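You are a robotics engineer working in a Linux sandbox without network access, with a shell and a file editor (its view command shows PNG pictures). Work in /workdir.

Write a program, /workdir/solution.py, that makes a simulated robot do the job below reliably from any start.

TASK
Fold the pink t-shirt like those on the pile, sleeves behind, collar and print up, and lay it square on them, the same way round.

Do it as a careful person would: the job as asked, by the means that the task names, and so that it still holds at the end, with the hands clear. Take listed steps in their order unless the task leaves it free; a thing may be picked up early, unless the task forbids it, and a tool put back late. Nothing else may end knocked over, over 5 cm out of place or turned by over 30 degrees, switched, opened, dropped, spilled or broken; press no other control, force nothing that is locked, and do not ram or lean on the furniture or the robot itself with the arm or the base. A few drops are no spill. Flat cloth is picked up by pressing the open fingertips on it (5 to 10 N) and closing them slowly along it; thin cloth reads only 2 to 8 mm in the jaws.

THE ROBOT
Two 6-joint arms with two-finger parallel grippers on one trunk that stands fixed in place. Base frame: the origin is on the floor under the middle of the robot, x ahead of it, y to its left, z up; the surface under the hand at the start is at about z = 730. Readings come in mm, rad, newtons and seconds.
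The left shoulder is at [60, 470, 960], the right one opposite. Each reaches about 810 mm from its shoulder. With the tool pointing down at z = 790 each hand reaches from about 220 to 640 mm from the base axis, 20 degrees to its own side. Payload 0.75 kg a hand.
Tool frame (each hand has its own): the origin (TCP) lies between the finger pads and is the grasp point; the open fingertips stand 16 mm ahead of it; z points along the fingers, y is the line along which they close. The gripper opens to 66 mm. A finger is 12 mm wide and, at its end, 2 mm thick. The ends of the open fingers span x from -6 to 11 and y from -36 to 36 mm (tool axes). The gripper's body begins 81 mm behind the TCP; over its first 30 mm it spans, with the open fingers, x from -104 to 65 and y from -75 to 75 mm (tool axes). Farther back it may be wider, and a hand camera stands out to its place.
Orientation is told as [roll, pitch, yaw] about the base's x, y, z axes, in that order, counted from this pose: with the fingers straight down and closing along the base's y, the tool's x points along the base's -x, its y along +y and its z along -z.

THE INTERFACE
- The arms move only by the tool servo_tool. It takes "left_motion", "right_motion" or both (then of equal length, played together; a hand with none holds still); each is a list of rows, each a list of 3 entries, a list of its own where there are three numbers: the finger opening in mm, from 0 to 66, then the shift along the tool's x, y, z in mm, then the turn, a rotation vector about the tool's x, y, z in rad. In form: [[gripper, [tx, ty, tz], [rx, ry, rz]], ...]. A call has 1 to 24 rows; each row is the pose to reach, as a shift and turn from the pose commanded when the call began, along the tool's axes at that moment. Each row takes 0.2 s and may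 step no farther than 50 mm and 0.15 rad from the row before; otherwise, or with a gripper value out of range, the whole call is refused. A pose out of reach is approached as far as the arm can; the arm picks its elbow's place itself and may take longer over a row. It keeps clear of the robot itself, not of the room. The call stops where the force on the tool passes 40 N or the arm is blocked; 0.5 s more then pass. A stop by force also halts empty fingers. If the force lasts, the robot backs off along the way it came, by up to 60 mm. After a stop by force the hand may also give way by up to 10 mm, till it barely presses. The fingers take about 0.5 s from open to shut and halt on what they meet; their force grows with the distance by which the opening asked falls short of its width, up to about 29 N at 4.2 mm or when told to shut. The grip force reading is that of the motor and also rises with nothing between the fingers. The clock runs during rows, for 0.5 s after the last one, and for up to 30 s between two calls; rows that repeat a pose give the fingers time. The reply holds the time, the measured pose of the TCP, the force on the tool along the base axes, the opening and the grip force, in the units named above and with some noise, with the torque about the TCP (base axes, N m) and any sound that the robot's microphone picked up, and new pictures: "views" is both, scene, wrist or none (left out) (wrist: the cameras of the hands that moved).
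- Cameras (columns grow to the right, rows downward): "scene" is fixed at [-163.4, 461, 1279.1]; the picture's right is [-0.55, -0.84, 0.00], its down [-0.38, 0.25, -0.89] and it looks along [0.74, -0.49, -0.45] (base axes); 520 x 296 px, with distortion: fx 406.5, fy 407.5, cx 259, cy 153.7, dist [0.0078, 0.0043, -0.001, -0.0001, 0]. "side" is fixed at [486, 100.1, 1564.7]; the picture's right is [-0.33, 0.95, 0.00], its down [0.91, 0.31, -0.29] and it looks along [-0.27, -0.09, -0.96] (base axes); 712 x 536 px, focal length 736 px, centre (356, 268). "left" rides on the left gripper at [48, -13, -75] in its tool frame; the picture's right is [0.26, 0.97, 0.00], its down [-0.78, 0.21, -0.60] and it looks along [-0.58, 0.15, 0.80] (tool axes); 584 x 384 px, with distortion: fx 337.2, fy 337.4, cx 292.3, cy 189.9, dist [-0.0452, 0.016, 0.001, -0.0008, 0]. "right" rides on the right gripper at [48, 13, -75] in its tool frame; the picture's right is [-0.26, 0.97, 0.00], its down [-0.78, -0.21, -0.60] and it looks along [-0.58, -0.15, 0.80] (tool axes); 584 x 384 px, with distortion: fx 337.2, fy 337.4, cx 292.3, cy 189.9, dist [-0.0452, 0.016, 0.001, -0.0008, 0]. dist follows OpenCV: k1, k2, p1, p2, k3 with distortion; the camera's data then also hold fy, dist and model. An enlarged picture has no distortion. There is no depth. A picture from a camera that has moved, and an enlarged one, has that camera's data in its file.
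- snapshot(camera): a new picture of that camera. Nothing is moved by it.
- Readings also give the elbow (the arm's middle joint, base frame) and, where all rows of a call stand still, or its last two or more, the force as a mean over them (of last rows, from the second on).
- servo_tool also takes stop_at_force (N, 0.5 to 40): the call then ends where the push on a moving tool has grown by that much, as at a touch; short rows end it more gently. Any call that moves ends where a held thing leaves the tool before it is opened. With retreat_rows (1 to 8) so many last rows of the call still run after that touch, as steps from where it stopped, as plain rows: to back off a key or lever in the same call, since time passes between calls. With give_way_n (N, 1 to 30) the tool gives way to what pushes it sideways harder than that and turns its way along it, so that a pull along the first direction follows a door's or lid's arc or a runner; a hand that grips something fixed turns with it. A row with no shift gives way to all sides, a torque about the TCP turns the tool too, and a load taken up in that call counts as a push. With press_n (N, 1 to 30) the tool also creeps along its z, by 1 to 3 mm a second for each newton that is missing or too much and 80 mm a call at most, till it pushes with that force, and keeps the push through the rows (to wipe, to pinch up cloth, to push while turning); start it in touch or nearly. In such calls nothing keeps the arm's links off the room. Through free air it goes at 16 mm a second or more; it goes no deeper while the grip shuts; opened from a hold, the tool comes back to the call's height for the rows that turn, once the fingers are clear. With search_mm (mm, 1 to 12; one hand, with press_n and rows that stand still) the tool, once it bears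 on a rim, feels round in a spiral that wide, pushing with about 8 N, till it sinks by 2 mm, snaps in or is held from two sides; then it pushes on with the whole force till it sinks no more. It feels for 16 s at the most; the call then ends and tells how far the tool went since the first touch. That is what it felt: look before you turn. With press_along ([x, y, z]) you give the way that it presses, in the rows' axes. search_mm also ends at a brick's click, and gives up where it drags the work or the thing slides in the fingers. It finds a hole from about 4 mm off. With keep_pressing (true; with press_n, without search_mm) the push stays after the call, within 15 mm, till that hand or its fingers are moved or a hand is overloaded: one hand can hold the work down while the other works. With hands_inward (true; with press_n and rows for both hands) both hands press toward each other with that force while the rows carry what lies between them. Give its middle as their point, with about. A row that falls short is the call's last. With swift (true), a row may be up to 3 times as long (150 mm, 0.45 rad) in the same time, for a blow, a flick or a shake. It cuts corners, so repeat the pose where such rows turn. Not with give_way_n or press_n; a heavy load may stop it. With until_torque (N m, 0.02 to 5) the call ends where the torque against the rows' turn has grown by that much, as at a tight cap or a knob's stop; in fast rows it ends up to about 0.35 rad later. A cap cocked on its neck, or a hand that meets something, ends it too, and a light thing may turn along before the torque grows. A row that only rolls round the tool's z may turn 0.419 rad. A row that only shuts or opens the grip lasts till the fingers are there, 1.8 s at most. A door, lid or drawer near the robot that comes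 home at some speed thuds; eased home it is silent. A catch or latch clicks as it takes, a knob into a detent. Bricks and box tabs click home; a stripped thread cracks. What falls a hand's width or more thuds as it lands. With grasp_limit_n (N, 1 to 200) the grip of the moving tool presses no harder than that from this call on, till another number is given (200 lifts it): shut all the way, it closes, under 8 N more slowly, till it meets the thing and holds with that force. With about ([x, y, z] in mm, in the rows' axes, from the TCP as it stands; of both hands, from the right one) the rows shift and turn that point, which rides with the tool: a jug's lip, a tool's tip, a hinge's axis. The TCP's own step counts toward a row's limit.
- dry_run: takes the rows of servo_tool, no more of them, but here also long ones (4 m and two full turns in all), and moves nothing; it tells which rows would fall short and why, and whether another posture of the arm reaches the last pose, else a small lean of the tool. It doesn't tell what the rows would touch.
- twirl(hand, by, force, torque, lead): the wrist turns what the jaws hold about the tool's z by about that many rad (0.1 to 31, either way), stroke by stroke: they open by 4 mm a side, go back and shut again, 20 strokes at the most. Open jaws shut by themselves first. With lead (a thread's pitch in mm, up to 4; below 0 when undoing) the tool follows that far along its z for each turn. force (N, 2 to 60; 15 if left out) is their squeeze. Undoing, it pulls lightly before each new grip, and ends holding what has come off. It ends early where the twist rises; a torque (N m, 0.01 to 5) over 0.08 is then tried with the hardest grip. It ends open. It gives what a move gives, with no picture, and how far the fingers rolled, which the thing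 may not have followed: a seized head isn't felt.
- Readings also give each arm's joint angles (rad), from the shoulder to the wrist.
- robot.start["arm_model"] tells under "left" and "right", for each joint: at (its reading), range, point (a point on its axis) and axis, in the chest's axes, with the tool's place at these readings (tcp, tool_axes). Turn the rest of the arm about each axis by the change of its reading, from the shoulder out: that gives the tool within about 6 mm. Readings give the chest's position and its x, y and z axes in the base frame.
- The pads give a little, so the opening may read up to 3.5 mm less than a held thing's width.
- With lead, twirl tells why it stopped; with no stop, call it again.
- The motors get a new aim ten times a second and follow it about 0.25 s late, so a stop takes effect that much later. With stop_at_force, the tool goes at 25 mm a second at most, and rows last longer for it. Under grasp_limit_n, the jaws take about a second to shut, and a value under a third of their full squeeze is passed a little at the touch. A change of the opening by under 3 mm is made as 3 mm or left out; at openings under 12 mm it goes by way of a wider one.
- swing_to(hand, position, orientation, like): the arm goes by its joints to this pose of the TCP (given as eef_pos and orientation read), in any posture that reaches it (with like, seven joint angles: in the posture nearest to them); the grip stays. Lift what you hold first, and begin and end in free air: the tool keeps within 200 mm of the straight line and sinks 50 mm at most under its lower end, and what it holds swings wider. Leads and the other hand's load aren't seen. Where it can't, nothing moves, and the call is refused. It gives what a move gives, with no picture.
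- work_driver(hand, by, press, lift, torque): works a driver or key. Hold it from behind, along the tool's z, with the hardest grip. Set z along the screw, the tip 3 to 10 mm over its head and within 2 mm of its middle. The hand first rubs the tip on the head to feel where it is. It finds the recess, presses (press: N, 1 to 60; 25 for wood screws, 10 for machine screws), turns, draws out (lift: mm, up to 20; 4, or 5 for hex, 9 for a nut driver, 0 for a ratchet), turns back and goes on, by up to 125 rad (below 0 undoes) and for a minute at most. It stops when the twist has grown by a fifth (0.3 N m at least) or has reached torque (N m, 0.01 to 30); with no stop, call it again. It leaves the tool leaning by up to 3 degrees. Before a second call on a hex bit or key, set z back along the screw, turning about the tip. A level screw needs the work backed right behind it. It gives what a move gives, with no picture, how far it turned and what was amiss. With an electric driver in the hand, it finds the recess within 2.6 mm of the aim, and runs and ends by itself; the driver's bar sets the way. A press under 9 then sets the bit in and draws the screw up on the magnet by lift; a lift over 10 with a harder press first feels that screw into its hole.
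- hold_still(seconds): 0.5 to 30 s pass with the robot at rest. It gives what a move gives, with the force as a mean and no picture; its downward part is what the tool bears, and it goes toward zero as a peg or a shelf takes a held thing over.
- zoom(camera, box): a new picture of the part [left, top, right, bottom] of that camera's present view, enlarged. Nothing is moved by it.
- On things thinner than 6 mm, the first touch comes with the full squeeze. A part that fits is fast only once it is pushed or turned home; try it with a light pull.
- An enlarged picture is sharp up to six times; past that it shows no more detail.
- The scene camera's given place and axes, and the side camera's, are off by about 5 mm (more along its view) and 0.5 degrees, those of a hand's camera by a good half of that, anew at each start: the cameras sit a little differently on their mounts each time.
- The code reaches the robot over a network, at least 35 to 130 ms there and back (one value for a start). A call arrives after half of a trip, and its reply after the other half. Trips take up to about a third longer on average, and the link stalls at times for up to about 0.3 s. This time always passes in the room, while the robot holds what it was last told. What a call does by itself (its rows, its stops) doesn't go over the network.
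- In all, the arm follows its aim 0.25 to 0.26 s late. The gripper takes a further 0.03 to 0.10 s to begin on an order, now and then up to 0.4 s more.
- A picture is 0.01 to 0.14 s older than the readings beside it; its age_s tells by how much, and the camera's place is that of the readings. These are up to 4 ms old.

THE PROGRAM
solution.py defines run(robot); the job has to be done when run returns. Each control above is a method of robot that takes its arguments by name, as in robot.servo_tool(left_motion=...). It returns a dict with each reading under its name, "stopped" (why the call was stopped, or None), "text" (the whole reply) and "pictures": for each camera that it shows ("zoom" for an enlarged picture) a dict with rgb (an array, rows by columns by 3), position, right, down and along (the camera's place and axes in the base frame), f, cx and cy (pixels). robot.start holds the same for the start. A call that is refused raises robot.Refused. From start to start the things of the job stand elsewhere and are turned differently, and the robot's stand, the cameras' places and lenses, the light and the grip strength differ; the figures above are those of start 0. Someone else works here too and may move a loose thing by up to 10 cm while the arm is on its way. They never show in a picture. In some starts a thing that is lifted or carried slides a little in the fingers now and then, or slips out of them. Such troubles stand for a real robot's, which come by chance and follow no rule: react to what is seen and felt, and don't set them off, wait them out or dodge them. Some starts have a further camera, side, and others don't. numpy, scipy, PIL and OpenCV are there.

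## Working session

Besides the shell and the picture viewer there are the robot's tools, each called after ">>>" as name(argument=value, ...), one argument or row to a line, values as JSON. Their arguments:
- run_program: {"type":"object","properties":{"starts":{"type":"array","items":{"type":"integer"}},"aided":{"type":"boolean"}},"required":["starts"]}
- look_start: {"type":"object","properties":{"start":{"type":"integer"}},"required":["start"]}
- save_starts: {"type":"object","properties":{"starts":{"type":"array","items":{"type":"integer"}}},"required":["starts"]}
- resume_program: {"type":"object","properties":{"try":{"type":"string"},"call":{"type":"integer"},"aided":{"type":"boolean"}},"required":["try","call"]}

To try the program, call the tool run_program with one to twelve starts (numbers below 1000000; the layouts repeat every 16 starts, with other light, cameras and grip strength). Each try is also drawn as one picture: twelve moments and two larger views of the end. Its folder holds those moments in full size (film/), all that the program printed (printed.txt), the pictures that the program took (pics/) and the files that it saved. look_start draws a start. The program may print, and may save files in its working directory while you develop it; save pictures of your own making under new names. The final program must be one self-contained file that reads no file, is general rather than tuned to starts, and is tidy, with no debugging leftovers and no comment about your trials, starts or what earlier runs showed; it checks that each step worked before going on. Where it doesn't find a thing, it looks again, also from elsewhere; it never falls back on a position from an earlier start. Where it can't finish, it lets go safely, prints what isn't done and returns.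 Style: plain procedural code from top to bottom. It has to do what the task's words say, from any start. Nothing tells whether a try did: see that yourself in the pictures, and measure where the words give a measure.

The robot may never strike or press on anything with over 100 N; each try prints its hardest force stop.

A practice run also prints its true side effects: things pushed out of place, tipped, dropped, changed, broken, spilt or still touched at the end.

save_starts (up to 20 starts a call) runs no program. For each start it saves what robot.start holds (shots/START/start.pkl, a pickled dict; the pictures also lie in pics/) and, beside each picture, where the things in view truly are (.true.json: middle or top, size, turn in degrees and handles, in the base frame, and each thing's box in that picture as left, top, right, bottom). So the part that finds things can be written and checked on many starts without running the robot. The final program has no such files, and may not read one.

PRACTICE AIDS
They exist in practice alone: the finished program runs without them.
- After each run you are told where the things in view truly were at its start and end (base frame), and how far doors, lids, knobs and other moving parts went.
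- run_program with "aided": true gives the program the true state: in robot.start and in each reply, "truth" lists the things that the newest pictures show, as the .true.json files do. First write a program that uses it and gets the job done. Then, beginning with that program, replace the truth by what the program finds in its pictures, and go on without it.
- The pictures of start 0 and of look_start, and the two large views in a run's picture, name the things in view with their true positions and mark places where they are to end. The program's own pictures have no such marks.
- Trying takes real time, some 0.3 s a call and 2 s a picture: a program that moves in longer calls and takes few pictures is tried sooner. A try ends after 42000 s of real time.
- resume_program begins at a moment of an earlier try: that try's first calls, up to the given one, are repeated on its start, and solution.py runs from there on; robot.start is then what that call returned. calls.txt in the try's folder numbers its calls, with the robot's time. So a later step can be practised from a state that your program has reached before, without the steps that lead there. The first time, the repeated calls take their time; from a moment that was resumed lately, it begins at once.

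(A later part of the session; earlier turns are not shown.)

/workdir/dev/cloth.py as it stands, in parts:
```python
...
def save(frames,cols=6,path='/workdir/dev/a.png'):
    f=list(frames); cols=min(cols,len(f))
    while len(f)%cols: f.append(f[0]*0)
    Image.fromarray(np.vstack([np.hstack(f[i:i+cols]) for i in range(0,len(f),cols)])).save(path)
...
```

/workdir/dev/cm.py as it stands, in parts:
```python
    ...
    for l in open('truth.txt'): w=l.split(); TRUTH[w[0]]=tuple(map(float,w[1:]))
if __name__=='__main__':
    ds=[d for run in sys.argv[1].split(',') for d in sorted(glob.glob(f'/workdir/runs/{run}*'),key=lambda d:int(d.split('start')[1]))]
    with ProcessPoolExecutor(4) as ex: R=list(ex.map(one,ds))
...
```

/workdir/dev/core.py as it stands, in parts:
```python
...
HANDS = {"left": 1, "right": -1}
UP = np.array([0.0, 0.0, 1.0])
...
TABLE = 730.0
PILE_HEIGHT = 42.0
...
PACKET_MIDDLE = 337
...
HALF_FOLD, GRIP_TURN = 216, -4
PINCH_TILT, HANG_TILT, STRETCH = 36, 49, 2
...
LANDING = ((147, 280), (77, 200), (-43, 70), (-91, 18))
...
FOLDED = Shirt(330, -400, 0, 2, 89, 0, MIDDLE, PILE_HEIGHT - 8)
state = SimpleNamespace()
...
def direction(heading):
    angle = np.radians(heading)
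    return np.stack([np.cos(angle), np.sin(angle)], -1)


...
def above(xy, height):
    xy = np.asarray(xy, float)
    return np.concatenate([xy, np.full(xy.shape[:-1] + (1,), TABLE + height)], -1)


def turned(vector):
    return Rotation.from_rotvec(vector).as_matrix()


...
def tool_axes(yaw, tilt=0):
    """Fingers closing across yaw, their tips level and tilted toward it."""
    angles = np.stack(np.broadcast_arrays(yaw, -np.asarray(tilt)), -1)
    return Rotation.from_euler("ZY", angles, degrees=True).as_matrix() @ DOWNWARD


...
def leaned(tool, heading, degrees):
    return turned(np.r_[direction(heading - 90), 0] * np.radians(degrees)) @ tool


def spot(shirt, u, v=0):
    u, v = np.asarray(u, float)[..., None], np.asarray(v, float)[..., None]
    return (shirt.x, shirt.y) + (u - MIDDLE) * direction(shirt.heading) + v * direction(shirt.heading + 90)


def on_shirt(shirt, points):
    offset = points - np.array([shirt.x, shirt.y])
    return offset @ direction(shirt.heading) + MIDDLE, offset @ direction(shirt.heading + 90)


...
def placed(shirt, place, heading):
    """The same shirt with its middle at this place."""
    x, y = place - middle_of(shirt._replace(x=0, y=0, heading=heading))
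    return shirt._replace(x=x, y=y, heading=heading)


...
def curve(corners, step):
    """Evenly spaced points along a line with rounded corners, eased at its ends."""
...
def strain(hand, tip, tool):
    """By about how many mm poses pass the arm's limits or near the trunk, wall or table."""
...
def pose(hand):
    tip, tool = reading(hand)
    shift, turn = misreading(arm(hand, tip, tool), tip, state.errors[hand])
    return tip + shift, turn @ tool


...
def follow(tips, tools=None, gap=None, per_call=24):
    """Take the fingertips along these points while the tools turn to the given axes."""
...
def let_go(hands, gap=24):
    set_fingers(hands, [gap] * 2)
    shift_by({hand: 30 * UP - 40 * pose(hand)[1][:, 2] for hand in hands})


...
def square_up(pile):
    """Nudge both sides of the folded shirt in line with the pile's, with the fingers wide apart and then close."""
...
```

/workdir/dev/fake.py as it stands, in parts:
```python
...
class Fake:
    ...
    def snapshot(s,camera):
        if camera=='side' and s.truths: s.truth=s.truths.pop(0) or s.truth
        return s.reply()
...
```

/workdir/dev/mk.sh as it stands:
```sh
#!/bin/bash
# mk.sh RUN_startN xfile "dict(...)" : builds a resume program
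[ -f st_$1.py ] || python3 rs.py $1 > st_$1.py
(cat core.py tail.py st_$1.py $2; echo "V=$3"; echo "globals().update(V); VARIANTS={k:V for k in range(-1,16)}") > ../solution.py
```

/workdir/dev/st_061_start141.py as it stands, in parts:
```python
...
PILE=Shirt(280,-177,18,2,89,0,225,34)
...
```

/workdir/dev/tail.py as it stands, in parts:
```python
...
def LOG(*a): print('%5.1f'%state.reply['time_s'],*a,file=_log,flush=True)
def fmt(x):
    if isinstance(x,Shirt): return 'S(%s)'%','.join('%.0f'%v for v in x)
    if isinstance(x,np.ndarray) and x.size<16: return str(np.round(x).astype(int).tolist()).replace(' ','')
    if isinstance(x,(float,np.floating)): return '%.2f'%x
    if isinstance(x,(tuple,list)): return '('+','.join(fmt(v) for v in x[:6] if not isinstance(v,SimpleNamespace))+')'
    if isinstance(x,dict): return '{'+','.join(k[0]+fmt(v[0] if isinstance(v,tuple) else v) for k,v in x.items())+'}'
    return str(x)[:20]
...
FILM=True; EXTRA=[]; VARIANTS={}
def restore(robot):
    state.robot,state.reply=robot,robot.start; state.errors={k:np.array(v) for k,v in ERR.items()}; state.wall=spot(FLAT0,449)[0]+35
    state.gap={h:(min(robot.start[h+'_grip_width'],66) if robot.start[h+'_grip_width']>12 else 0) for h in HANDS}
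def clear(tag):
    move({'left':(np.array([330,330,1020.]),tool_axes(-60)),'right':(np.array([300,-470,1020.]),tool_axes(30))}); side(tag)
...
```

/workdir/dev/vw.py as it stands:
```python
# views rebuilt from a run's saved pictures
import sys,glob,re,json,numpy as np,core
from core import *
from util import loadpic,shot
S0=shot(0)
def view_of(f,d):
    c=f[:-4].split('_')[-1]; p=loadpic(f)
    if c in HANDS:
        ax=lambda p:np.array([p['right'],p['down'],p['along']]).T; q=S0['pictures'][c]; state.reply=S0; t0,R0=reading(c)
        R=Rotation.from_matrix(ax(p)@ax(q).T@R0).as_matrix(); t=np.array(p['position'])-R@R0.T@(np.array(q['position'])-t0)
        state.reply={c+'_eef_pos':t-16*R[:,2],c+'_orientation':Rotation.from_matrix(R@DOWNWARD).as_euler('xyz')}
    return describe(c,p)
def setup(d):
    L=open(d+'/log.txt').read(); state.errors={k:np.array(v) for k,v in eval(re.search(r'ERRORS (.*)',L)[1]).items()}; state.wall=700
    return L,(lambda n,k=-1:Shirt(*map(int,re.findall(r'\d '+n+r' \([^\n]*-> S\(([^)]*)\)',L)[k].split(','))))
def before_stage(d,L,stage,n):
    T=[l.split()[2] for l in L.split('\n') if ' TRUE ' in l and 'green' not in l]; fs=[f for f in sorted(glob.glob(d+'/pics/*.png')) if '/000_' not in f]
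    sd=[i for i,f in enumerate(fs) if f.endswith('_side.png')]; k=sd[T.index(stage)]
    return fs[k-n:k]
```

```bash
cd /workdir/dev && for f in xh.py xl.py xt.py x3.py x2.py v3.py v4.py; do echo "== $f"; cut -c1-230 $f | head -24; done; for d in ../runs/0{1[5-9],2[0-7],3[0-9],4[0-7],5[1-8]}*; do h=$(head -1 $d/printed.txt | grep -o '{.*}' | cut -c1-110); [ -n "$h" ] && [ "$h" != "{}" ] && echo "$(basename $d | sed s/start//) $h"; done | awk '{k=$0; sub(/^[^ ]* /,"",k); if(!(k in s)){s[k]=1; print}}' | tr -d "'" | head -70
```

```text
== xh.py
def resumed(robot):
    global follow
    restore(robot); state.pile=HOME; f=follow; n=[0]
    def shots(): robot.snapshot(camera='right'); side('mid')
    def g(tips,tools=None,gap=None,per_call=24):
        f(tips,tools,gap,per_call)
        if state.gap['left']==0 or n[0]==2: n[0]+=1; shots()
    follow=g; S=fold_side(SH); print(fmt(S))
    t=[t for t in robot.snapshot(camera='side')['truth'] if 'pink' in t['name']][0]; print(fmt(on_shirt(S,np.array(t['own_corners']+[t['neck']])[:,:2])[1]),t['top_z'])
== xl.py
def resumed(robot):
    restore(robot); pile=state.pile=PILE
    top,landed,low,down=((spot(pile,PACKET_MIDDLE+a),PILE_HEIGHT+h,pile.heading) for a,h in PATH)
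    if PATH[0][0]!=135: carry_strip([(spot(pile,PACKET_MIDDLE+135),PILE_HEIGHT+280,pile.heading),top],APART,20,TILTS[0],12)
    carry_strip([top,landed],APART,15,TILTS[0],12,per_call=2)
    carry_strip([landed,low],APART,24,TILTS[1],12,per_call=4)
    carry_strip([low,down],APART,18,PINCH_TILT,12,per_call=3)
    let_go(HANDS); square_up(pile); stand_clear()
== xt.py
LINE=YAW=SHIFT=0
def lift_strip(shirt):
    """Pinch the strip where it is to fold in half and raise it a little; tell where it lay and is held."""
    gap = 50
    for _ in range(4):
        held = shirt._replace(heading=shirt.heading + LINE)
        grips = {hand: (spot(held, HALF_FOLD, side * max(shirt.width - 45, 41) + SHIFT), tool_axes(shirt.heading + YAW - side * 90, PINCH_TILT))
                 for hand, side in HANDS.items()}
        hover(grips, gap)
        if not still_there("green", state.pile, ["right"]):
            state.pile = find_pile()
            draw_pile()
        elif still_there("pink", shirt, HANDS) and pinch(grips, gap, 4.4, shirt.height, 7):
            apart = np.linalg.norm(pose("left")[0] - pose("right")[0]) / 2 + 1
            low, high = ((spot(held, HALF_FOLD + along), height, held.heading) for along, height in ((0, 20), (24, 130)))
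            carry_strip([low, high], apart, 30, PINCH_TILT + 4, 4)
            if holding(HANDS):
                return held, apart
            carry_strip([high, low], apart, 30, PINCH_TILT, 0)
            let_go(HANDS)
        shirt = find("pink", [shirt])
    raise Trouble("it couldn't be lifted by its middle")


== x3.py
def resumed(robot):
    global TOE,SPREAD
    restore(robot); state.pile=pile=PILE; apart=max(STRIP.width-FOLD_IN,42)
    top=(spot(pile,PACKET_MIDDLE+135),PILE_HEIGHT+280,pile.heading); P=(spot(pile,PACKET_MIDDLE+20)+[0,50],PILE_HEIGHT+275,pile.heading)
    def rep(tag):
        r=state.robot.snapshot(camera='side'); c=(pose('left')[0]+pose('right')[0])/2; E=np.array([[*direction(pile.heading),0],[*direction(pile.heading+90),0],UP])
        for t in r['truth']:
            if 'pink' in t['name']: print(tag,*[fmt(E@(np.array(p)-c)) for p in t['own_corners']+[t['neck']]],'d%.0f'%np.linalg.norm(pose('left')[0]-pose('right')[0]),*[fmt(np.degrees(lean_and_yaw(h,pose(h)[1]))) for h in HANDS])
    rep('top'); carry_strip([top,P],apart,20,45,12); rep('base')
    for toe,tilt,sp,lean in SEQ:
        TOE,SPREAD=toe,sp
        for k in range(2): move({h:(above(P[0]+s*(apart+sp)*direction(P[2]+90),P[1]),leaned(tool_axes(P[2]-s*(90+toe),tilt),P[2],lean)) for h,s in HANDS.items()})
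        rep((toe,tilt,sp,lean))
== x2.py
PEEL=0; SPREAD=2; SQ=0; PEEK=False
def peek():
    if PEEK: c=(pose('left')[0]+pose('right')[0])/2; zoom_at(c-[0,0,min(120,c[2]-790)])
def square(pile,along,v,z,tilt=12):
    g={h:(spot(pile,PACKET_MIDDLE+along,s*140),tool_axes(pile.heading-s*90,tilt)) for h,s in HANDS.items()}
    hover(g,OPEN,PILE_HEIGHT); descend(g,OPEN,z)
    for w in (115,v,v): play({h:[(above(spot(pile,PACKET_MIDDLE+along,s*w),z),g[h][1],OPEN)]*2 for h,s in HANDS.items()})
    side('sq_in')
    play({h:[(above(spot(pile,PACKET_MIDDLE+along,s*w),zz),g[h][1],OPEN) for w,zz in ((v+15,z+3),(v+35,z+15),(v+40,z+50))] for h,s in HANDS.items()})
def resumed(robot):
    restore(robot); state.pile=pile=PILE; shirt=STRIP; state.top='green'; gap=50
    apart = max(shirt.width - FOLD_IN, 50)
    places = {hand: spot(shirt, FOLD_U, s * apart) for hand, s in HANDS.items()}
    grips = {hand: (xy, level_tool(hand, xy, shirt.heading - HANDS[hand] * 90, 30)) for hand, xy in places.items()}
    hover(grips, gap); pinch(grips, gap, HALF_LEAST, shirt.height, HALF_PRESS); apart+=SPREAD-2
    at=lambda du,z:(spot(shirt,FOLD_U+du),z,shirt.heading)
    top, landed, low, down = ((spot(pile, PACKET_MIDDLE + along), PILE_HEIGHT + height, pile.heading) for along, height in ((135, 280), (65, 200), (-70, 50), (-96, 18)))
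    carry_strip([at(0,20),at(PEEL*.6,130)],apart,30,36,4); peek()
    carry_strip([at(PEEL*.6,130),at(PEEL,220),at(PEEL*.8,300),at(PEEL*.6,327),top],apart,30,HANG_TILT,12); peek()
    carry_strip([top, landed], apart, 15, HANG_TILT, 12, per_call=2)
    carry_strip([landed, low, down], apart, 24, 33, 14, per_call=4)
    let_go(HANDS); stand_clear()
    if SQ: square(pile,*SQ); stand_clear()
== v3.py
def square(pile,along,v,z,tilt=12):
    g={h:(spot(pile,PACKET_MIDDLE+along,s*140),tool_axes(pile.heading-s*90,tilt)) for h,s in HANDS.items()}
    hover(g,OPEN,PILE_HEIGHT); descend(g,OPEN,z)
    for w in (115,v,v): play({h:[(above(spot(pile,PACKET_MIDDLE+along,s*w),z),g[h][1],OPEN)]*2 for h,s in HANDS.items()})
    play({h:[(above(spot(pile,PACKET_MIDDLE+along,s*w),zz),g[h][1],OPEN) for w,zz in ((v+15,z+3),(v+35,z+15),(v+40,z+50))] for h,s in HANDS.items()})
def ex():
    f=lay_on_pile
    def g(shirt):
        pile=state.pile; f(shirt); stand_clear(); square(pile,*SQ)
    globals()['lay_on_pile']=g
EXTRA=[ex]
S1,S2=(40,93,36),(40,85,47)
VARIANTS={L:dict(SQ=(S1,S2)[k%2],**({'LIMIT':{}} if L in (1,13,7,8,14,5) else {})) for k,L in enumerate((14,1,2,3,5,6,7,8,9,11,12,13))}
== v4.py
def ex():
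    f=carry_strip
    def g(corners,*a,**k):
        f(corners,*a,**k)
        if len(corners)>3:
            for c in ('left','right','scene'): state.robot.snapshot(camera=c)
            LOG('TOP',[[np.round(x,4).tolist() for x in reading(h)] for h in HANDS])
    globals()['carry_strip']=g
EXTRA=[ex]
def T(a,b,c): return dict(HANG_TILT=a,LOW_TILT=b,END_TILT=c)
VA=[T(45,45,37),T(52,52,37),T(52,52,52),T(57,44,37)]
VARIANTS={L:VA[k] for k,L in zip((0,1,2,3,0,3,1,2,3,0,1,2),(14,1,2,3,5,6,7,8,9,11,12,13))}
018_24 {PEEL: 190, PEEK: True, SQ: (40, 92, 36)}
019_24 {PEEL: 100, HANG_TILT: 60}
020_24 {PEEL: 100, FOLD_IN: 40}
021_24 {PEEL: 100, SPREAD: 12}
022_24 {PEEL: 100, FOLD_IN: 16}
023_14 {FOLD_IN: 38, SPREAD: -4}
023_17 {FOLD_IN: 41, SPREAD: 1}
023_21 {FOLD_IN: 47, SPREAD: 0}
024_14 {SQ: (40, 93, 36), LIMIT: {}}
024_17 {SQ: (40, 85, 47), LIMIT: {}}
024_18 {SQ: (40, 93, 36)}
024_19 {SQ: (40, 85, 47)}
025_14 {BACK: (22, 6)}
025_17 {BACK: (22, 18)}
025_18 {BACK: (22, 18), RISE: (22, 42)}
025_19 {BACK: (32, 28), RISE: (22, 42)}
026_14 {SIDES: ((72, 66, 155, 172, 14, 0), (76, 72, 145, 158, 10, 0))}
026_17 {SIDES: ((68, 62, 162, 178, 18, 0), (72, 69, 145, 160, 14, 1))}
026_18 {SIDES: ((74, 68, 155, 170, 8, 0), (77, 74, 145, 158, 6, 1))}
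027_23 {SEQ: [(0, 45, 7, 12), (0, 45, 2, 12), (0, 58, 2, 12), (0, 32, 2, 12), (0, 45, 2, 12), (14, 45, 2, 12), (-14
030_36 {NUDGES: [((385, 275), 92, 44, 12, 46), ((385, 275), 82, 47, 12, 46), ((385, 275), 74, 47, 25, 46)]}
031_36 {NUDGES: [((388, 275), 90, 42, 12, 16), ((388, 275), 82, 44, 12, 16)]}
032_36 {NUDGES: [((388, 280), 88, 55, 12, 16), ((388, 280), 76, 55, 12, 16)]}
033_37 {SPLIT: 1}
034_37 {SPLIT: 1, SIDE_FOLDS: ((76, 72, 148, 163, 16), (79, 74, 178, 152, 8))}
035_37 {SPLIT: 1, SIDE_FOLDS: ((76, 72, 148, 163, 16), (81, 80, 150, 172, 8))}
036_37 {SPLIT: 1, MID: (0, ((42, 54), (4, 24)))}
037_37 {SPLIT: 1, MID: (0, ((42, 54), (4, 24))), SIDE_FOLDS: ((76, 72, 148, 163, 16), (79, 74, 158, 150, 8))}
045_83 {SH: Shirt(x=399, y=44, heading=88, folds=0, width=89, taper=0, start=1, height=2), CUTS: ((0, 3), (3, 5),
053_138 {NUDGES: [((405, 405), 80, 47, 12, 46), ((405, 405), 68, 47, 12, 46)]}
054_138 {NUDGES: [((405, 405), 80, 47, 40, 46), ((405, 405), 68, 47, 40, 46), ((405, 405), 56, 47, 40, 46)]}
056_95 {LINE: -6, YAW: -6}
057_95 {LINE: 6, YAW: 6}
058_116 {LINE: -5, YAW: -5}
```

```bash
cd /workdir/dev && cat > own.py <<'E'
# own.py RUNS -> size and bulge along the packet's own sides, from the two wrist views after laying
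from cm import *
import cm
def own(m,U,V):
    pts=np.c_[U[m],V[m]]; angs=np.arange(-15,15.1,.5)
    rot=lambda a:np.c_[pts@direction(a),pts@direction(a+90)]
    a=min(angs,key=lambda a:np.prod(np.ptp(rot(a),axis=0))); P=rot(a); r=np.round(P[:,0]).astype(int)
    rows=[k for k in np.unique(r) if (r==k).sum()>120]; Lf=np.array([P[r==k,1].max() for k in rows]); Rt=np.array([P[r==k,1].min() for k in rows])
    return 'own %+3.0f° %3.0fx%3.0f out %2.0f,%2.0f fill %.2f'%(a,np.ptp(P[:,1]),np.ptp(P[:,0]),Lf.max()-np.median(Lf),np.median(Rt)-Rt.min(),len(P)/np.prod(np.ptp(P,axis=0)))
t0=cm.text; cm.text=lambda m,U,V:re.sub(r' w \S+','',t0(m,U,V))+' ; '+own(m,U,V)
if __name__=='__main__':
    ds=[d for run in sys.argv[1].split(',') for d in sorted(glob.glob(f'/workdir/runs/{run}*'),key=lambda d:int(d.split('start')[1]))]
    with ProcessPoolExecutor(4) as ex: R=list(ex.map(cm.one,ds))
    for t,_ in R: print(t.split('|')[0])
    ims=[x[0] for _,x in R]; c=6
    while len(ims)%c: ims.append(ims[0]*0)
    Image.fromarray(np.vstack([np.hstack(ims[i:i+c]) for i in range(0,len(ims),c)])).save('a.png')
E
OMP_NUM_THREADS=1 python3 own.py 075,064,052_start138,052_start130,052_start133,052_start134
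```

```text
154 size 197x229 edges L -6 R+14 N -6 F +6 out  8, 9 ; own  +0° 197x229 out  8, 9 fill 0.86 
155 size 187x218 edges L -8 R +6 N -6 F -6 out  5, 5 ; own  -2° 186x217 out  6, 2 fill 0.88 
156 size 187x222 edges L-12 R+10 N -6 F -2 out  3, 9 ; own  -4° 187x220 out  8, 4 fill 0.87 
157 size 190x236 edges L -4 R +4 N +6 F +2 out  6,14 ; own  -4° 188x233 out  9, 5 fill 0.87 
158 size 194x225 edges L -8 R+14 N -8 F +4 out  5, 7 ; own  -2° 189x224 out  2, 2 fill 0.91 
159 size 186x229 edges L +0 R -4 N +6 F -6 out  9,12 ; own  +4° 176x225 out  3, 5 fill 0.90 
160 size 200x234 edges L +4 R +6 N -0 F +6 out  6,10 ; own  -5° 198x229 out 10, 3 fill 0.87 
161 size 203x240 edges L+16 R -2 N +2 F+10 out 16, 6 ; own  +0° 203x240 out 16, 6 fill 0.84 
162 size 197x232 edges L+12 R -4 N -0 F +4 out 13, 9 ; own  -2° 197x229 out 15, 6 fill 0.86 
163 size 193x226 edges L +4 R +0 N -0 F -2 out  5, 3 ; own  +3° 190x226 out  3, 4 fill 0.89 
164 size 208x241 edges L +6 R+12 N +6 F +6 out  7,12 ; own  -4° 205x241 out 10, 5 fill 0.86 
165 size 213x224 edges L+20 R +4 N +0 F -6 out 18, 7 ; own  +2° 214x222 out 16,10 fill 0.82 
142 size 188x228 edges L -8 R +8 N -6 F +4 out  3, 7 ; own  -3° 186x226 out  2, 6 fill 0.88 
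143 size 192x226 edges L -2 R +6 N +0 F -4 out  3, 5 ; own  -1° 192x226 out  5, 3 fill 0.90 
144 size 205x227 edges L +8 R +8 N +0 F -2 out  8, 3 ; own  +2° 205x227 out  8, 4 fill 0.86 
145 size 231x242 edges L+44 R -2 N +4 F +8 out 27,12 ; own  +8° 217x236 out 24, 3 fill 0.83 
146 size 199x218 edges L+10 R +0 N +4 F-16 out  4, 5 ; own  +2° 198x217 out  6, 4 fill 0.88 
147 size 189x222 edges L -2 R +2 N +6 F-12 out  7, 7 ; own  -5° 182x219 out  4, 4 fill 0.89 
148 size 220x230 edges L+22 R+10 N +6 F -4 out 25,12 ; own  -2° 219x230 out 27, 7 fill 0.79 
149 size 197x223 edges L+16 R -8 N +2 F -8 out 19, 6 ; own  +6° 194x220 out 12,10 fill 0.86 
150 size 203x225 edges L +4 R+10 N +2 F -6 out  3, 7 ; own  +1° 203x225 out  3, 6 fill 0.89 
151 size 186x225 edges L-10 R +6 N -0 F -4 out  8, 4 ; own  -2° 185x224 out  7, 2 fill 0.89 
152 size 200x223 edges L +4 R +6 N +2 F -8 out 15, 5 ; own  -2° 201x222 out 17, 4 fill 0.84 
153 size 199x233 edges L +2 R +8 N +6 F -2 out  5, 5 ; own  +0° 199x233 out  5, 5 fill 0.86 
138 size 225x234 edges L+20 R+16 N +0 F +4 out 27,19 ; own  -2° 225x234 out 31,16 fill 0.80 
130 size 218x247 edges L+30 R -0 N+14 F +4 out 19, 4 ; own  -0° 218x247 out 20, 3 fill 0.82 
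133 size 220x226 edges L+24 R +8 N +4 F -8 out 16,11 ; own  +2° 221x223 out 15,12 fill 0.81 
134 size 209x250 edges L+14 R +6 N +8 F+12 out 20, 7 ; own  -4° 211x247 out 26, 2 fill 0.85 
```

```bash
cd /workdir/dev && cut -c1-200 ../runs/027_start23/printed.txt | tail -20; grep -h ' lean ' ../runs/061_start14[01]/log.txt ../runs/068_start147/log.txt | tr -d "'" | cut -c1-70 | head -15
```

```text
L 13 {'SEQ': [(0, 45, 7, 12), (0, 45, 2, 12), (0, 58, 2, 12), (0, 32, 2, 12), (0, 45, 2, 12), (14, 45, 2, 12), (-14, 45, 2, 12), (0, 45, 2, 12), (0, 45, 2, -5), (0, 45, 2, 28), (0, 45, -5, 12)]}
top [0,77,-201] [-12,-57,-199] [24,35,-156] [7,-7,-180] [34,-9,-208] d96 [-45,-25,0,-75] [52,1,0,115]
base [-3,81,-209] [-6,-70,-190] [24,31,-154] [9,-7,-190] [42,-27,-205] d87 [-39,-24,0,-76] [46,5,0,114]
(0, 45, 7, 12) [-9,84,-203] [-8,-70,-195] [18,32,-157] [1,-6,-183] [35,-14,-207] d97 [-40,-23,0,-76] [46,6,0,114]
(0, 45, 2, 12) [-8,83,-202] [-11,-71,-197] [20,30,-161] [2,-6,-183] [35,-11,-207] d90 [-40,-24,0,-76] [46,5,0,114]
(0, 58, 2, 12) [-6,62,-205] [-10,-45,-198] [20,38,-155] [15,-1,-183] [34,-7,-213] d87 [-53,-26,0,-77] [58,12,0,116]
(0, 32, 2, 12) [-16,104,-195] [-14,-99,-190] [15,-2,-175] [-4,17,-187] [35,-14,-203] d90 [-27,-21,0,-74] [34,0,0,112]
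(0, 45, 2, 12) [-10,83,-205] [-8,-68,-195] [16,30,-161] [2,-4,-189] [39,-17,-208] d85 [-40,-24,0,-76] [46,6,0,114]
(14, 45, 2, 12) [0,91,-201] [-3,-84,-197] [15,20,-169] [-2,0,-186] [41,-13,-209] d89 [-41,-13,0,-90] [41,16,0,128]
(-14, 45, 2, 12) [-20,83,-203] [-17,-65,-198] [20,25,-164] [10,1,-187] [28,-11,-210] d89 [-36,-34,0,-62] [49,-5,0,99]
(0, 45, 2, 12) [-11,91,-197] [-8,-71,-202] [15,31,-167] [-1,3,-183] [38,-2,-209] d90 [-41,-24,0,-76] [46,6,0,114]
(0, 45, 2, -5) [-25,89,-201] [-19,-82,-195] [11,21,-169] [-5,-2,-188] [29,-13,-212] d89 [-44,-10,0,-69] [41,18,0,107]
(0, 45, 2, 28) [-3,86,-203] [-5,-75,-199] [23,24,-165] [10,0,-186] [38,-12,-208] d87 [-37,-36,0,-83] [51,-5,0,121]
(0, 45, -5, 12) [-15,81,-203] [-14,-74,-197] [20,25,-170] [7,-4,-190] [38,-12,-211] d74 [-40,-23,0,-76] [46,6,0,114]
t 155.5
125.6   lean [[-39,-6,0,-86], [39,2,0,97]]
129.7   lean [[-49,-23,0,-79], [56,1,0,114]]
134.5   lean [[-45,-22,0,-80], [50,4,0,111]]
138.3   lean [[-36,-21,0,-81], [50,4,0,111]]
140.6   lean [[-32,-11,0,-75], [38,-1,0,109]]
137.1   lean [[-40,-5,0,-87], [39,1,0,96]]
141.2   lean [[-44,-25,0,-78], [56,7,0,114]]
146.2   lean [[-44,-24,0,-77], [50,7,0,114]]
149.9   lean [[-35,-23,0,-80], [50,6,0,114]]
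152.2   lean [[-31,-12,0,-73], [38,1,0,112]]
123.4   lean [[-39,-6,0,-87], [39,1,0,96]]
127.5   lean [[-51,-24,0,-84], [56,-2,0,110]]
132.9   lean [[-46,-19,0,-83], [50,2,0,108]]
136.9   lean [[-37,-19,0,-85], [50,1,0,108]]
139.7   lean [[-33,-13,0,-81], [38,-3,0,106]]
```

```bash
cd /workdir/dev && python3 - <<'E'
from core import *
state.wall=700
for ph,pp in ((19,(390,-145)),(12,(390,-145)),(26,(390,-145)),(19,(405,-160)),(19,(375,-130))):
  pile=placed(FOLDED,np.array(pp,float),ph)
  print('pile',pp,ph)
  for hand,s in HANDS.items():
    if hand=='right' and (ph,pp)!=(19,(390,-145)): continue
    for tilt in (49,58,66):
        out=[]
        for along,h in ((147,280),(77,200),(17,135),(-43,70),(-91,18)):
            tip=above(spot(pile,PACKET_MIDDLE+along,s*47),PILE_HEIGHT+h)
            ok=[l for l in range(-30,51,5) if strain(hand,tip,leaned(tool_axes(ph-s*90,tilt),ph,l))<4]
            seg=[];
            for l in ok:
                if seg and l-seg[-1][1]==5: seg[-1][1]=l
                else: seg.append([l,l])
            out.append(','.join('%d..%d'%tuple(x) for x in seg) or '-')
        print('  ',hand,tilt,' | '.join('%-16s'%o for o in out))
E
```

```text
pile (390, -145) 19
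   left 49 5..50            | -30..50          | -30..5,35..50    | -30..-10,30..50  | -30..-20        
   left 58 -30..35          | -30..10          | -30..-5          | -30..-20         | -               
   left 66 -30..25          | -30..5           | -30..-20         | -                | -               
   right 49 10..50           | -30..45          | -30..30          | -30..20,40..45   | -30..10,30..35  
   right 58 10..50           | -30..40          | -30..30          | -30..15,40..50   | -30..5,30..50   
   right 66 5..50            | -30..40          | -30..25          | -30..15,40..50   | -30..0,30..50   
pile (390, -145) 12
   left 49 25..50           | -25..30          | -30..10,45..45   | -30..-5          | -30..-10        
   left 58 5..40            | -30..20          | -30..5           | -30..-5          | -               
   left 66 -15..40          | -30..25          | -30..0           | -                | -               
pile (390, -145) 26
   left 49 -30..50          | -30..50          | -30..0,15..50    | -30..-20,20..35,45..50 | -30..-25        
   left 58 -30..30          | -30..-5,40..50   | -30..-20,30..40  | -                | -               
   left 66 -30..10          | -30..-10         | -                | -                | -               
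pile (405, -160) 19
   left 49 20..50           | -30..50          | -30..15,30..50   | -30..-10,30..50  | -30..-20        
   left 58 0..40            | -30..15          | -30..-5          | -30..-15         | -               
   left 66 -30..30          | -30..5           | -30..-10         | -                | -               
pile (375, -130) 19
   left 49 -15..50          | -30..50          | -30..0,35..50    | -30..-15,25..35  | -30..-20        
   left 58 -30..30          | -30..5           | -30..-5          | -                | -               
   left 66 -30..25          | -30..5           | -                | -                | -               
```

```bash
cd /workdir/dev && cat > xs.py <<'E'
def carry2(corners, apart, step, tilts, leans, per_call=24):
    points = curve([(*xy, height, heading) for xy, height, heading in corners], step)
    places, heights, headings = points[:, :2], points[:, 2], points[:, 3]
    tips = {hand: np.c_[places + side * apart * direction(headings + 90), TABLE + heights] for hand, side in HANDS.items()}
    tools = {hand: leaned(tool_axes(headings[-1] - side * 90, t), headings[-1], l) for (hand, side),t,l in zip(HANDS.items(),tilts,leans)}
    follow(tips, tools, per_call=per_call)
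    t=[t for t in state.robot.snapshot(camera='side')['truth'] if 'pink' in t['name']][0]; u,v=on_shirt(state.pile,np.array(t['own_corners']+[t['neck']])[:,:2]); side_n.append(1)
    LOG('  TRUE skip',fmt(np.array(t['own_corners']+[t['neck']])),fmt(np.array(t['centre'])),int(t['top_z'])); LOG('')
    E=turned(UP*np.radians(-state.pile.heading))
    print('v',fmt(v),'u',fmt(u-337),'tilt,lean',[fmt(np.degrees(np.arcsin((E@pose(h)[1][:,2])[[1,0]]*[-s,1]))) for h,s in HANDS.items()])
side_n=[]
def resumed(robot):
    restore(robot); pile=state.pile=PILE; apart=APART or np.linalg.norm(pose('left')[0]-pose('right')[0])/2
    P=[(spot(pile,PACKET_MIDDLE+a),PILE_HEIGHT+h,pile.heading) for a,h in LANDING]
    for k,((tilts,leans),step,n) in enumerate(zip(TL,(15,24,18),(2,4,3))): carry2(P[k:k+2],apart,step,tilts,leans,n)
    let_go(HANDS); clear('stand_clear'); square_up(pile); clear('stand_clear')
APART=0
E
cat st_061_start141.py | cut -c1-120; grep -E '^[0-9]+ (13[5-9]|14[0-2])\.' ../runs/061_start141/calls.txt | tr '\n' ';'; ./mk.sh 061_start141 xs.py "dict(TL=[((58,49),(-8,-8)),((58,49),(-20,-20)),((36,36),(12,12))])"
```

```text
ERR={'left': [-1.02752, 0.76448, -1.70082, -0.00344, -0.00082, -0.00074, -2.38227, 0.83914, 0.32439, -0.01672, -0.00528,
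FLAT0=Shirt(485,-102,-11,0,89,0,0,2)
STRIP=Shirt(436,115,9,2,83,2,0,10)
PILE=Shirt(280,-177,18,2,89,0,225,34)
HOME=Shirt(371,-583,30,2,89,0,225,34)

130 135.4 s servo_tool;131 137.1 s servo_tool;132 137.1 s snapshot;133 141.2 s servo_tool;134 141.3 s snapshot;135 142.3 s servo_tool;
```

>>> resume_program(
  try="061_start141",
  call=134,
  aided=true,
)

```text
start 141: the program ran to its end; ended at 179 s after 35 calls; force stops 0; side effects: shirt pile was pushed out of place; picture: runs/078_start141/film.png
truly, at the start (base frame, mm): stencilled pink t-shirt middle [499.0, -105.0, 732.0], its own corners (two of the hem, then the upper outer ends) [[305.0, 103.0, 732.0], [239.0, -223.0, 732.0], [562.0, -375.0, 733.0], [661.0, 120.0, 733.0]], the middle of its top edge [698.0, -145.0, 732.0], 100% lying open; folded green t-shirt middle [474.0, -528.0, 761.0], turned -60.0 degrees; folded yellow t-shirt middle [480.0, -524.0, 740.0], turned -63.0 degrees
truly, at the end (base frame, mm): stencilled pink t-shirt middle [377.0, -153.0, 785.0], its own corners (two of the hem, then the upper outer ends) [[445.0, -93.0, 778.0], [468.0, -154.0, 783.0], [429.0, -93.0, 784.0], [435.0, -147.0, 777.0]], the middle of its top edge [484.0, -114.0, 773.0], 28% lying open; folded green t-shirt middle [396.0, -147.0, 761.0], turned -69.0 degrees
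L 13 {'TL': [((58, 49), (-8, -8)), ((58, 49), (-20, -20)), ((36, 36), (12, 12))]}
v [25,-32,31,-16,-3] u [79,81,83,87,101] tilt,lean ['[59,-4]', '[49,-5]']
v [30,-35,34,-17,-3] u [70,75,57,42,110] tilt,lean ['[57,-13]', '[49,-12]']
v [30,-34,35,-17,-3] u [69,71,54,41,100] tilt,lean ['[33,2]', '[36,10]']
t 179.3
```

```bash
cd /workdir/dev && cp core_075.py ../solution.py; python3 me.py 078 stand_clear | cut -c1-120; cp a.png b.png; ./mk.sh 061_start141 xs.py "dict(TL=[((49,49),(12,12)),((49,49),(12,12)),((36,36),(12,12))])"
```

```text
078_141 stand_clear size 213x210 w 210/207/213 edges L+14 R+10 N-18 F -2 out  4, 2 fill 0.54 neck  95,  1 h39 TL:[((58,4
078_141 stand_clear size 213x224 w 167/190/213 edges L+16 R +8 N +2 F -6 out 14, 9 fill 0.84 neck  94, -1 h39 TL:[((58,4
```

>>> resume_program(
  try="061_start141",
  call=134,
  aided=true,
)

```text
start 141: the program ran to its end; ended at 183 s after 35 calls; force stops 0; side effects: shirt pile was pushed out of place; picture: runs/079_start141/film.png
truly, at the start (base frame, mm): stencilled pink t-shirt middle [499.0, -105.0, 732.0], its own corners (two of the hem, then the upper outer ends) [[305.0, 103.0, 732.0], [239.0, -223.0, 732.0], [562.0, -375.0, 733.0], [661.0, 120.0, 733.0]], the middle of its top edge [698.0, -145.0, 732.0], 100% lying open; folded green t-shirt middle [474.0, -528.0, 761.0], turned -60.0 degrees; folded yellow t-shirt middle [480.0, -524.0, 740.0], turned -63.0 degrees
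truly, at the end (base frame, mm): stencilled pink t-shirt middle [385.0, -143.0, 785.0], its own corners (two of the hem, then the upper outer ends) [[460.0, -81.0, 779.0], [477.0, -150.0, 786.0], [428.0, -90.0, 792.0], [450.0, -133.0, 784.0]], the middle of its top edge [486.0, -114.0, 773.0], 27% lying open; folded green t-shirt middle [396.0, -145.0, 761.0], turned -71.0 degrees
L 13 {'TL': [((49, 49), (12, 12)), ((49, 49), (12, 12)), ((36, 36), (12, 12))]}
v [31,-31,37,-14,-4] u [82,93,95,90,115] tilt,lean ['[49,8]', '[49,8]']
v [29,-31,36,-13,-2] u [83,88,68,64,124] tilt,lean ['[40,10]', '[49,9]']
v [38,-35,39,-9,-3] u [82,79,51,59,97] tilt,lean ['[33,2]', '[36,10]']
t 183.3
```

```bash
cd /workdir/dev && cp core_075.py ../solution.py; rm -f a.png; python3 me.py 079,078 stand_clear | cut -c1-120
```

```text
079_141 stand_clear size 217x195 w 209/210/216 edges L+16 R+12 N-30 F -4 out  5, 2 fill 0.55 neck  94,  0 h34 TL:[((49,4
079_141 stand_clear size 216x224 w 173/190/216 edges L+18 R +8 N +0 F -6 out 16, 9 fill 0.83 neck  95,  0 h34 TL:[((49,4
078_141 stand_clear size 213x210 w 210/207/213 edges L+14 R+10 N-18 F -2 out  4, 2 fill 0.54 neck  95,  1 h39 TL:[((58,4
078_141 stand_clear size 213x224 w 167/190/213 edges L+16 R +8 N +2 F -6 out 14, 9 fill 0.84 neck  94, -1 h39 TL:[((58,4
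```

View /workdir/dev/a.png

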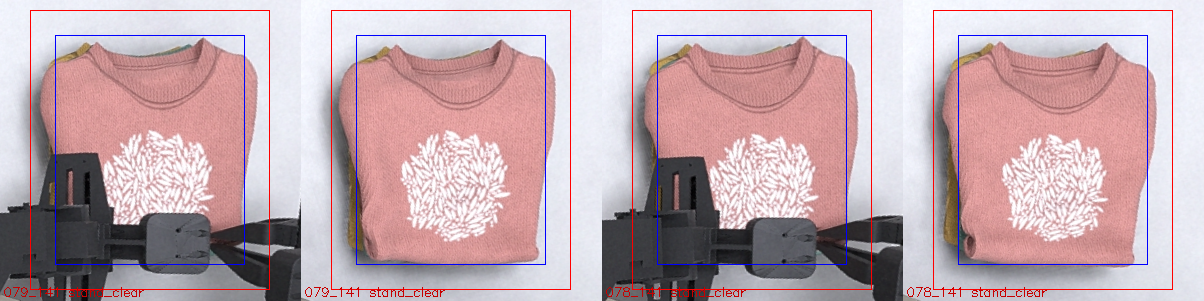

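```bash
cd /workdir/dev && rm -f a.png; python3 me.py 055,059 stand_clear:0 >/dev/null
```

```text
(no output)
```

View /workdir/dev/a.png

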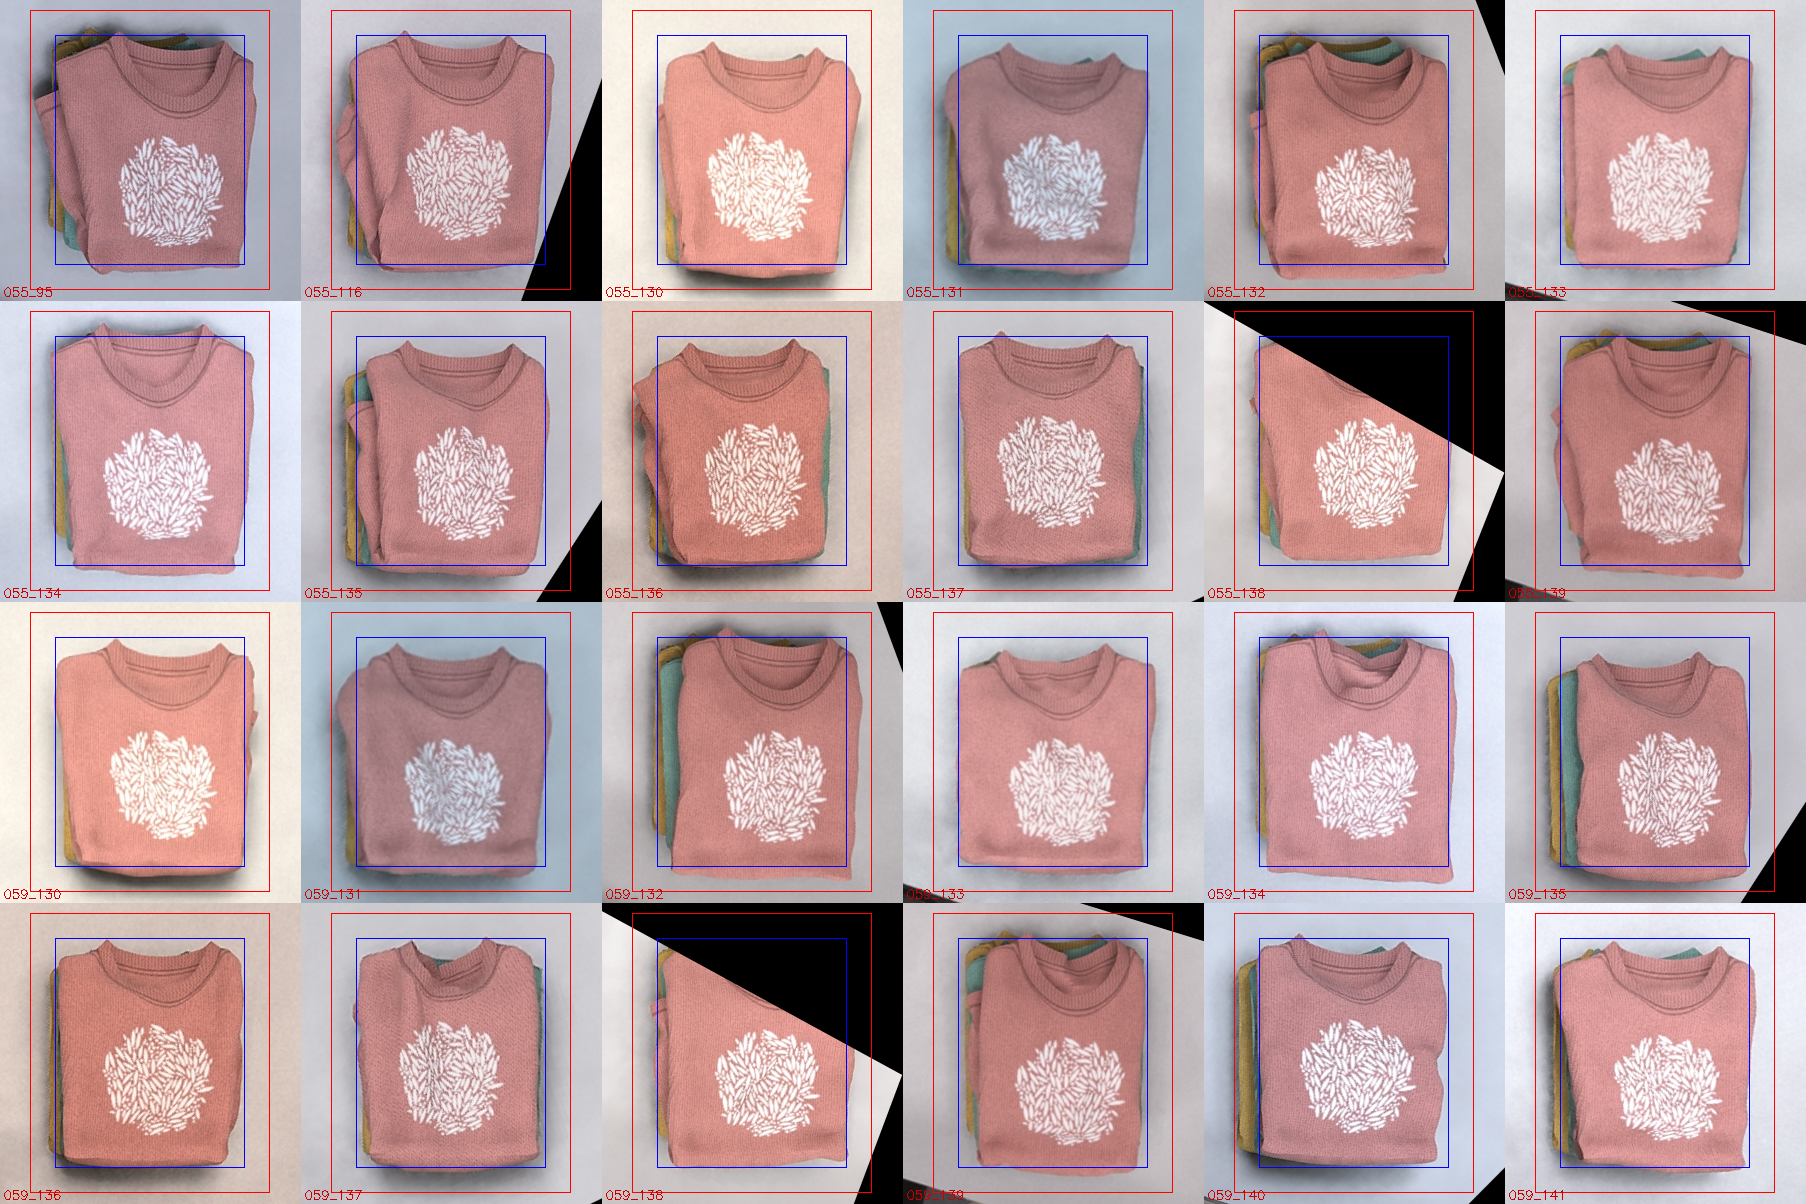

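```bash
cd /workdir/dev && cat > xs.py <<'E'
def carry2(corners, apart, step, tilts, leans, per_call=24, toes=(0,0)):
    points = curve([(*xy, height, heading) for xy, height, heading in corners], step)
    places, heights, headings = points[:, :2], points[:, 2], points[:, 3]
    tips = {hand: np.c_[places + side * apart * direction(headings + 90), TABLE + heights] for hand, side in HANDS.items()}
    tools = {hand: leaned(tool_axes(headings[-1] - side * (90+o), t), headings[-1], l) for (hand, side),t,l,o in zip(HANDS.items(),tilts,leans,toes)}
    follow(tips, tools, per_call=per_call)
def rep(tag):
    r=state.robot.snapshot(camera='scene'); t=[t for t in r['truth'] if 'pink' in t['name']]
    if not t: t=[t for t in state.robot.snapshot(camera='left')['truth'] if 'pink' in t['name']]
    a,b=pose('left')[0],pose('right')[0]; ev=(a-b)[:2]/np.linalg.norm((a-b)[:2]); D=np.array(t[0]['own_corners']+[t[0]['neck']])-(a+b)/2
    print(tag,' '.join(n+fmt(np.array([d[:2]@ev,d[:2]@[ev[1],-ev[0]],d[2]])) for n,d in zip(('hL','hR','sR','sL','n'),D)))
def resumed(robot):
    restore(robot); pile=state.pile=PILE; held=STRIP._replace(heading=STRIP.heading+GRIP_TURN); apart=np.linalg.norm(pose('left')[0]-pose('right')[0])/2+STRETCH
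    last=(spot(held,HALF_FOLD),20,held.heading); rep('pinched')
    for along,h,tl,tr,lean in RISE:
        p=(spot(held,HALF_FOLD+along),h,held.heading); carry2([last,p],apart,SPEED,(tl,tr),(lean,lean)); last=p; rep(h)
    P=[(spot(pile,PACKET_MIDDLE+a),PILE_HEIGHT+h,pile.heading) for a,h in LANDING]
    carry2([last,(last[0],327,last[2]),P[0]],apart,30,*TL[0]); rep('top')
    for k,((tilts,leans),step,n) in enumerate(zip(TL,(15,24,18),(2,4,3))): carry2(P[k:k+2],apart,step,tilts,leans,n)
    rep('down'); let_go(HANDS); clear('stand_clear')
SPEED=30; TL=[((49,49),(12,12)),((49,49),(12,12)),((36,36),(12,12))]; FILM=False
E
./mk.sh 061_start141 xs.py "dict(RISE=[(12,75,38,38,2),(24,130,40,40,4),(30,160,41,41,5),(35,185,42,42,6),(40,210,43,43,7),(40,235,44,44,8),(40,280,45,45,9)])"
```

```text
(no output)
```

>>> resume_program(
  try="061_start141",
  call=130,
  aided=true,
)

```text
start 141: the program ran to its end; ended at 168 s after 32 calls; force stops 0; side effects: shirt pile was pushed out of place; picture: runs/080_start141/film.png
truly, at the start (base frame, mm): stencilled pink t-shirt middle [499.0, -105.0, 732.0], its own corners (two of the hem, then the upper outer ends) [[305.0, 103.0, 732.0], [239.0, -223.0, 732.0], [562.0, -375.0, 733.0], [661.0, 120.0, 733.0]], the middle of its top edge [698.0, -145.0, 732.0], 100% lying open; folded green t-shirt middle [474.0, -528.0, 761.0], turned -60.0 degrees; folded yellow t-shirt middle [480.0, -524.0, 740.0], turned -63.0 degrees
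truly, at the end (base frame, mm): stencilled pink t-shirt middle [382.0, -144.0, 787.0], its own corners (two of the hem, then the upper outer ends) [[451.0, -101.0, 780.0], [465.0, -131.0, 783.0], [428.0, -84.0, 800.0], [441.0, -140.0, 791.0]], the middle of its top edge [478.0, -116.0, 773.0], 27% lying open; folded green t-shirt middle [392.0, -145.0, 761.0], turned -71.0 degrees
L 9 {'RISE': (24, 130, 40, 40, 4)}
pinched hL[-6,-182,-21] hR[-31,-182,-21] sR[48,118,-18] sL[-45,113,-22] n[3,193,-21]
75 hL[-5,-162,-73] hR[-27,-163,-73] sR[46,100,-71] sL[-49,94,-74] n[-2,176,-73]
130 hL[8,-113,-124] hR[-17,-118,-125] sR[49,56,-114] sL[-40,31,-125] n[-5,132,-120]
160 hL[14,-80,-157] hR[-16,-84,-158] sR[42,26,-138] sL[-27,-7,-150] n[-5,102,-151]
185 hL[19,-45,-182] hR[-21,-49,-182] sR[35,20,-153] sL[-25,3,-153] n[-5,68,-182]
210 hL[37,-1,-208] hR[-30,4,-200] sR[36,24,-153] sL[-24,10,-154] n[-6,40,-198]
235 hL[37,-8,-209] hR[-26,2,-199] sR[37,21,-153] sL[-24,8,-155] n[-5,38,-199]
280 hL[34,-14,-209] hR[-26,5,-199] sR[34,18,-154] sL[-23,7,-155] n[-9,33,-199]
top hL[17,-15,-209] hR[-16,7,-192] sR[37,17,-149] sL[-23,10,-155] n[-9,32,-199]
down hL[23,162,-10] hR[-9,166,-5] sR[46,143,10] sL[-11,140,1] n[1,183,-18]
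t 168.4
```

```bash
cd /workdir/dev && cp core_075.py ../solution.py; python3 me.py 080 stand_clear | cut -c1-105
```

```text
080_141 stand_clear size 212x221 w 169/184/212 edges L+16 R +6 N -6 F -2 out 20, 7 fill 0.82 neck  91, -1
```

```bash
cd /workdir/dev; ./mk.sh 061_start141 xs.py "dict(RISE=[(0,55,37,37,0),(-110,55,37,37,0),(-70,95,39,39,4),(-25,130,40,40,8),(10,160,41,41,10),(40,185,42,42,12),(62,210,43,43,12),(66,240,44,44,12),(60,280,45,45,12)])"
```

```text
(no output)
```

>>> resume_program(
  try="061_start141",
  call=130,
  aided=true,
)

```text
start 141: the program ran to its end; ended at 168 s after 36 calls; force stops 0; side effects: shirt pile was pushed out of place; picture: runs/081_start141/film.png
truly, at the start (base frame, mm): stencilled pink t-shirt middle [499.0, -105.0, 732.0], its own corners (two of the hem, then the upper outer ends) [[305.0, 103.0, 732.0], [239.0, -223.0, 732.0], [562.0, -375.0, 733.0], [661.0, 120.0, 733.0]], the middle of its top edge [698.0, -145.0, 732.0], 100% lying open; folded green t-shirt middle [474.0, -528.0, 761.0], turned -60.0 degrees; folded yellow t-shirt middle [480.0, -524.0, 740.0], turned -63.0 degrees
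truly, at the end (base frame, mm): stencilled pink t-shirt middle [382.0, -142.0, 787.0], its own corners (two of the hem, then the upper outer ends) [[452.0, -91.0, 773.0], [463.0, -129.0, 783.0], [425.0, -80.0, 801.0], [446.0, -148.0, 795.0]], the middle of its top edge [484.0, -115.0, 773.0], 27% lying open; folded green t-shirt middle [392.0, -145.0, 761.0], turned -71.0 degrees
L 9 {'RISE': (-110, 55, 37, 37, 0)}
pinched hL[-6,-182,-21] hR[-31,-182,-21] sR[48,118,-18] sL[-45,113,-22] n[3,193,-21]
55 hL[-6,-174,-53] hR[-29,-175,-53] sR[46,112,-50] sL[-48,105,-54] n[0,187,-53]
55 hL[-7,-86,-57] hR[-27,-88,-57] sR[44,110,-54] sL[-49,101,-58] n[-5,185,-57]
95 hL[-5,-114,-88] hR[-25,-116,-88] sR[47,82,-85] sL[-46,74,-89] n[-1,157,-88]
130 hL[-4,-95,-135] hR[-31,-94,-136] sR[45,30,-128] sL[-46,7,-136] n[-15,108,-131]
160 hL[13,-72,-158] hR[-18,-74,-159] sR[49,7,-136] sL[-29,-12,-147] n[-10,76,-151]
185 hL[25,-35,-187] hR[-13,-38,-188] sR[40,13,-154] sL[-23,0,-154] n[0,51,-183]
210 hL[36,-9,-205] hR[-20,4,-201] sR[38,19,-155] sL[-23,9,-156] n[-3,38,-197]
240 hL[35,-10,-207] hR[-16,11,-199] sR[40,21,-154] sL[-22,15,-156] n[0,41,-199]
280 hL[29,-9,-211] hR[-18,9,-195] sR[38,21,-151] sL[-27,15,-158] n[-12,36,-200]
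top hL[23,0,-205] hR[-14,-1,-200] sR[41,24,-154] sL[-24,8,-155] n[2,31,-198]
down hL[35,165,-18] hR[-6,164,-3] sR[51,139,11] sL[-20,142,6] n[2,187,-18]
t 167.9
```

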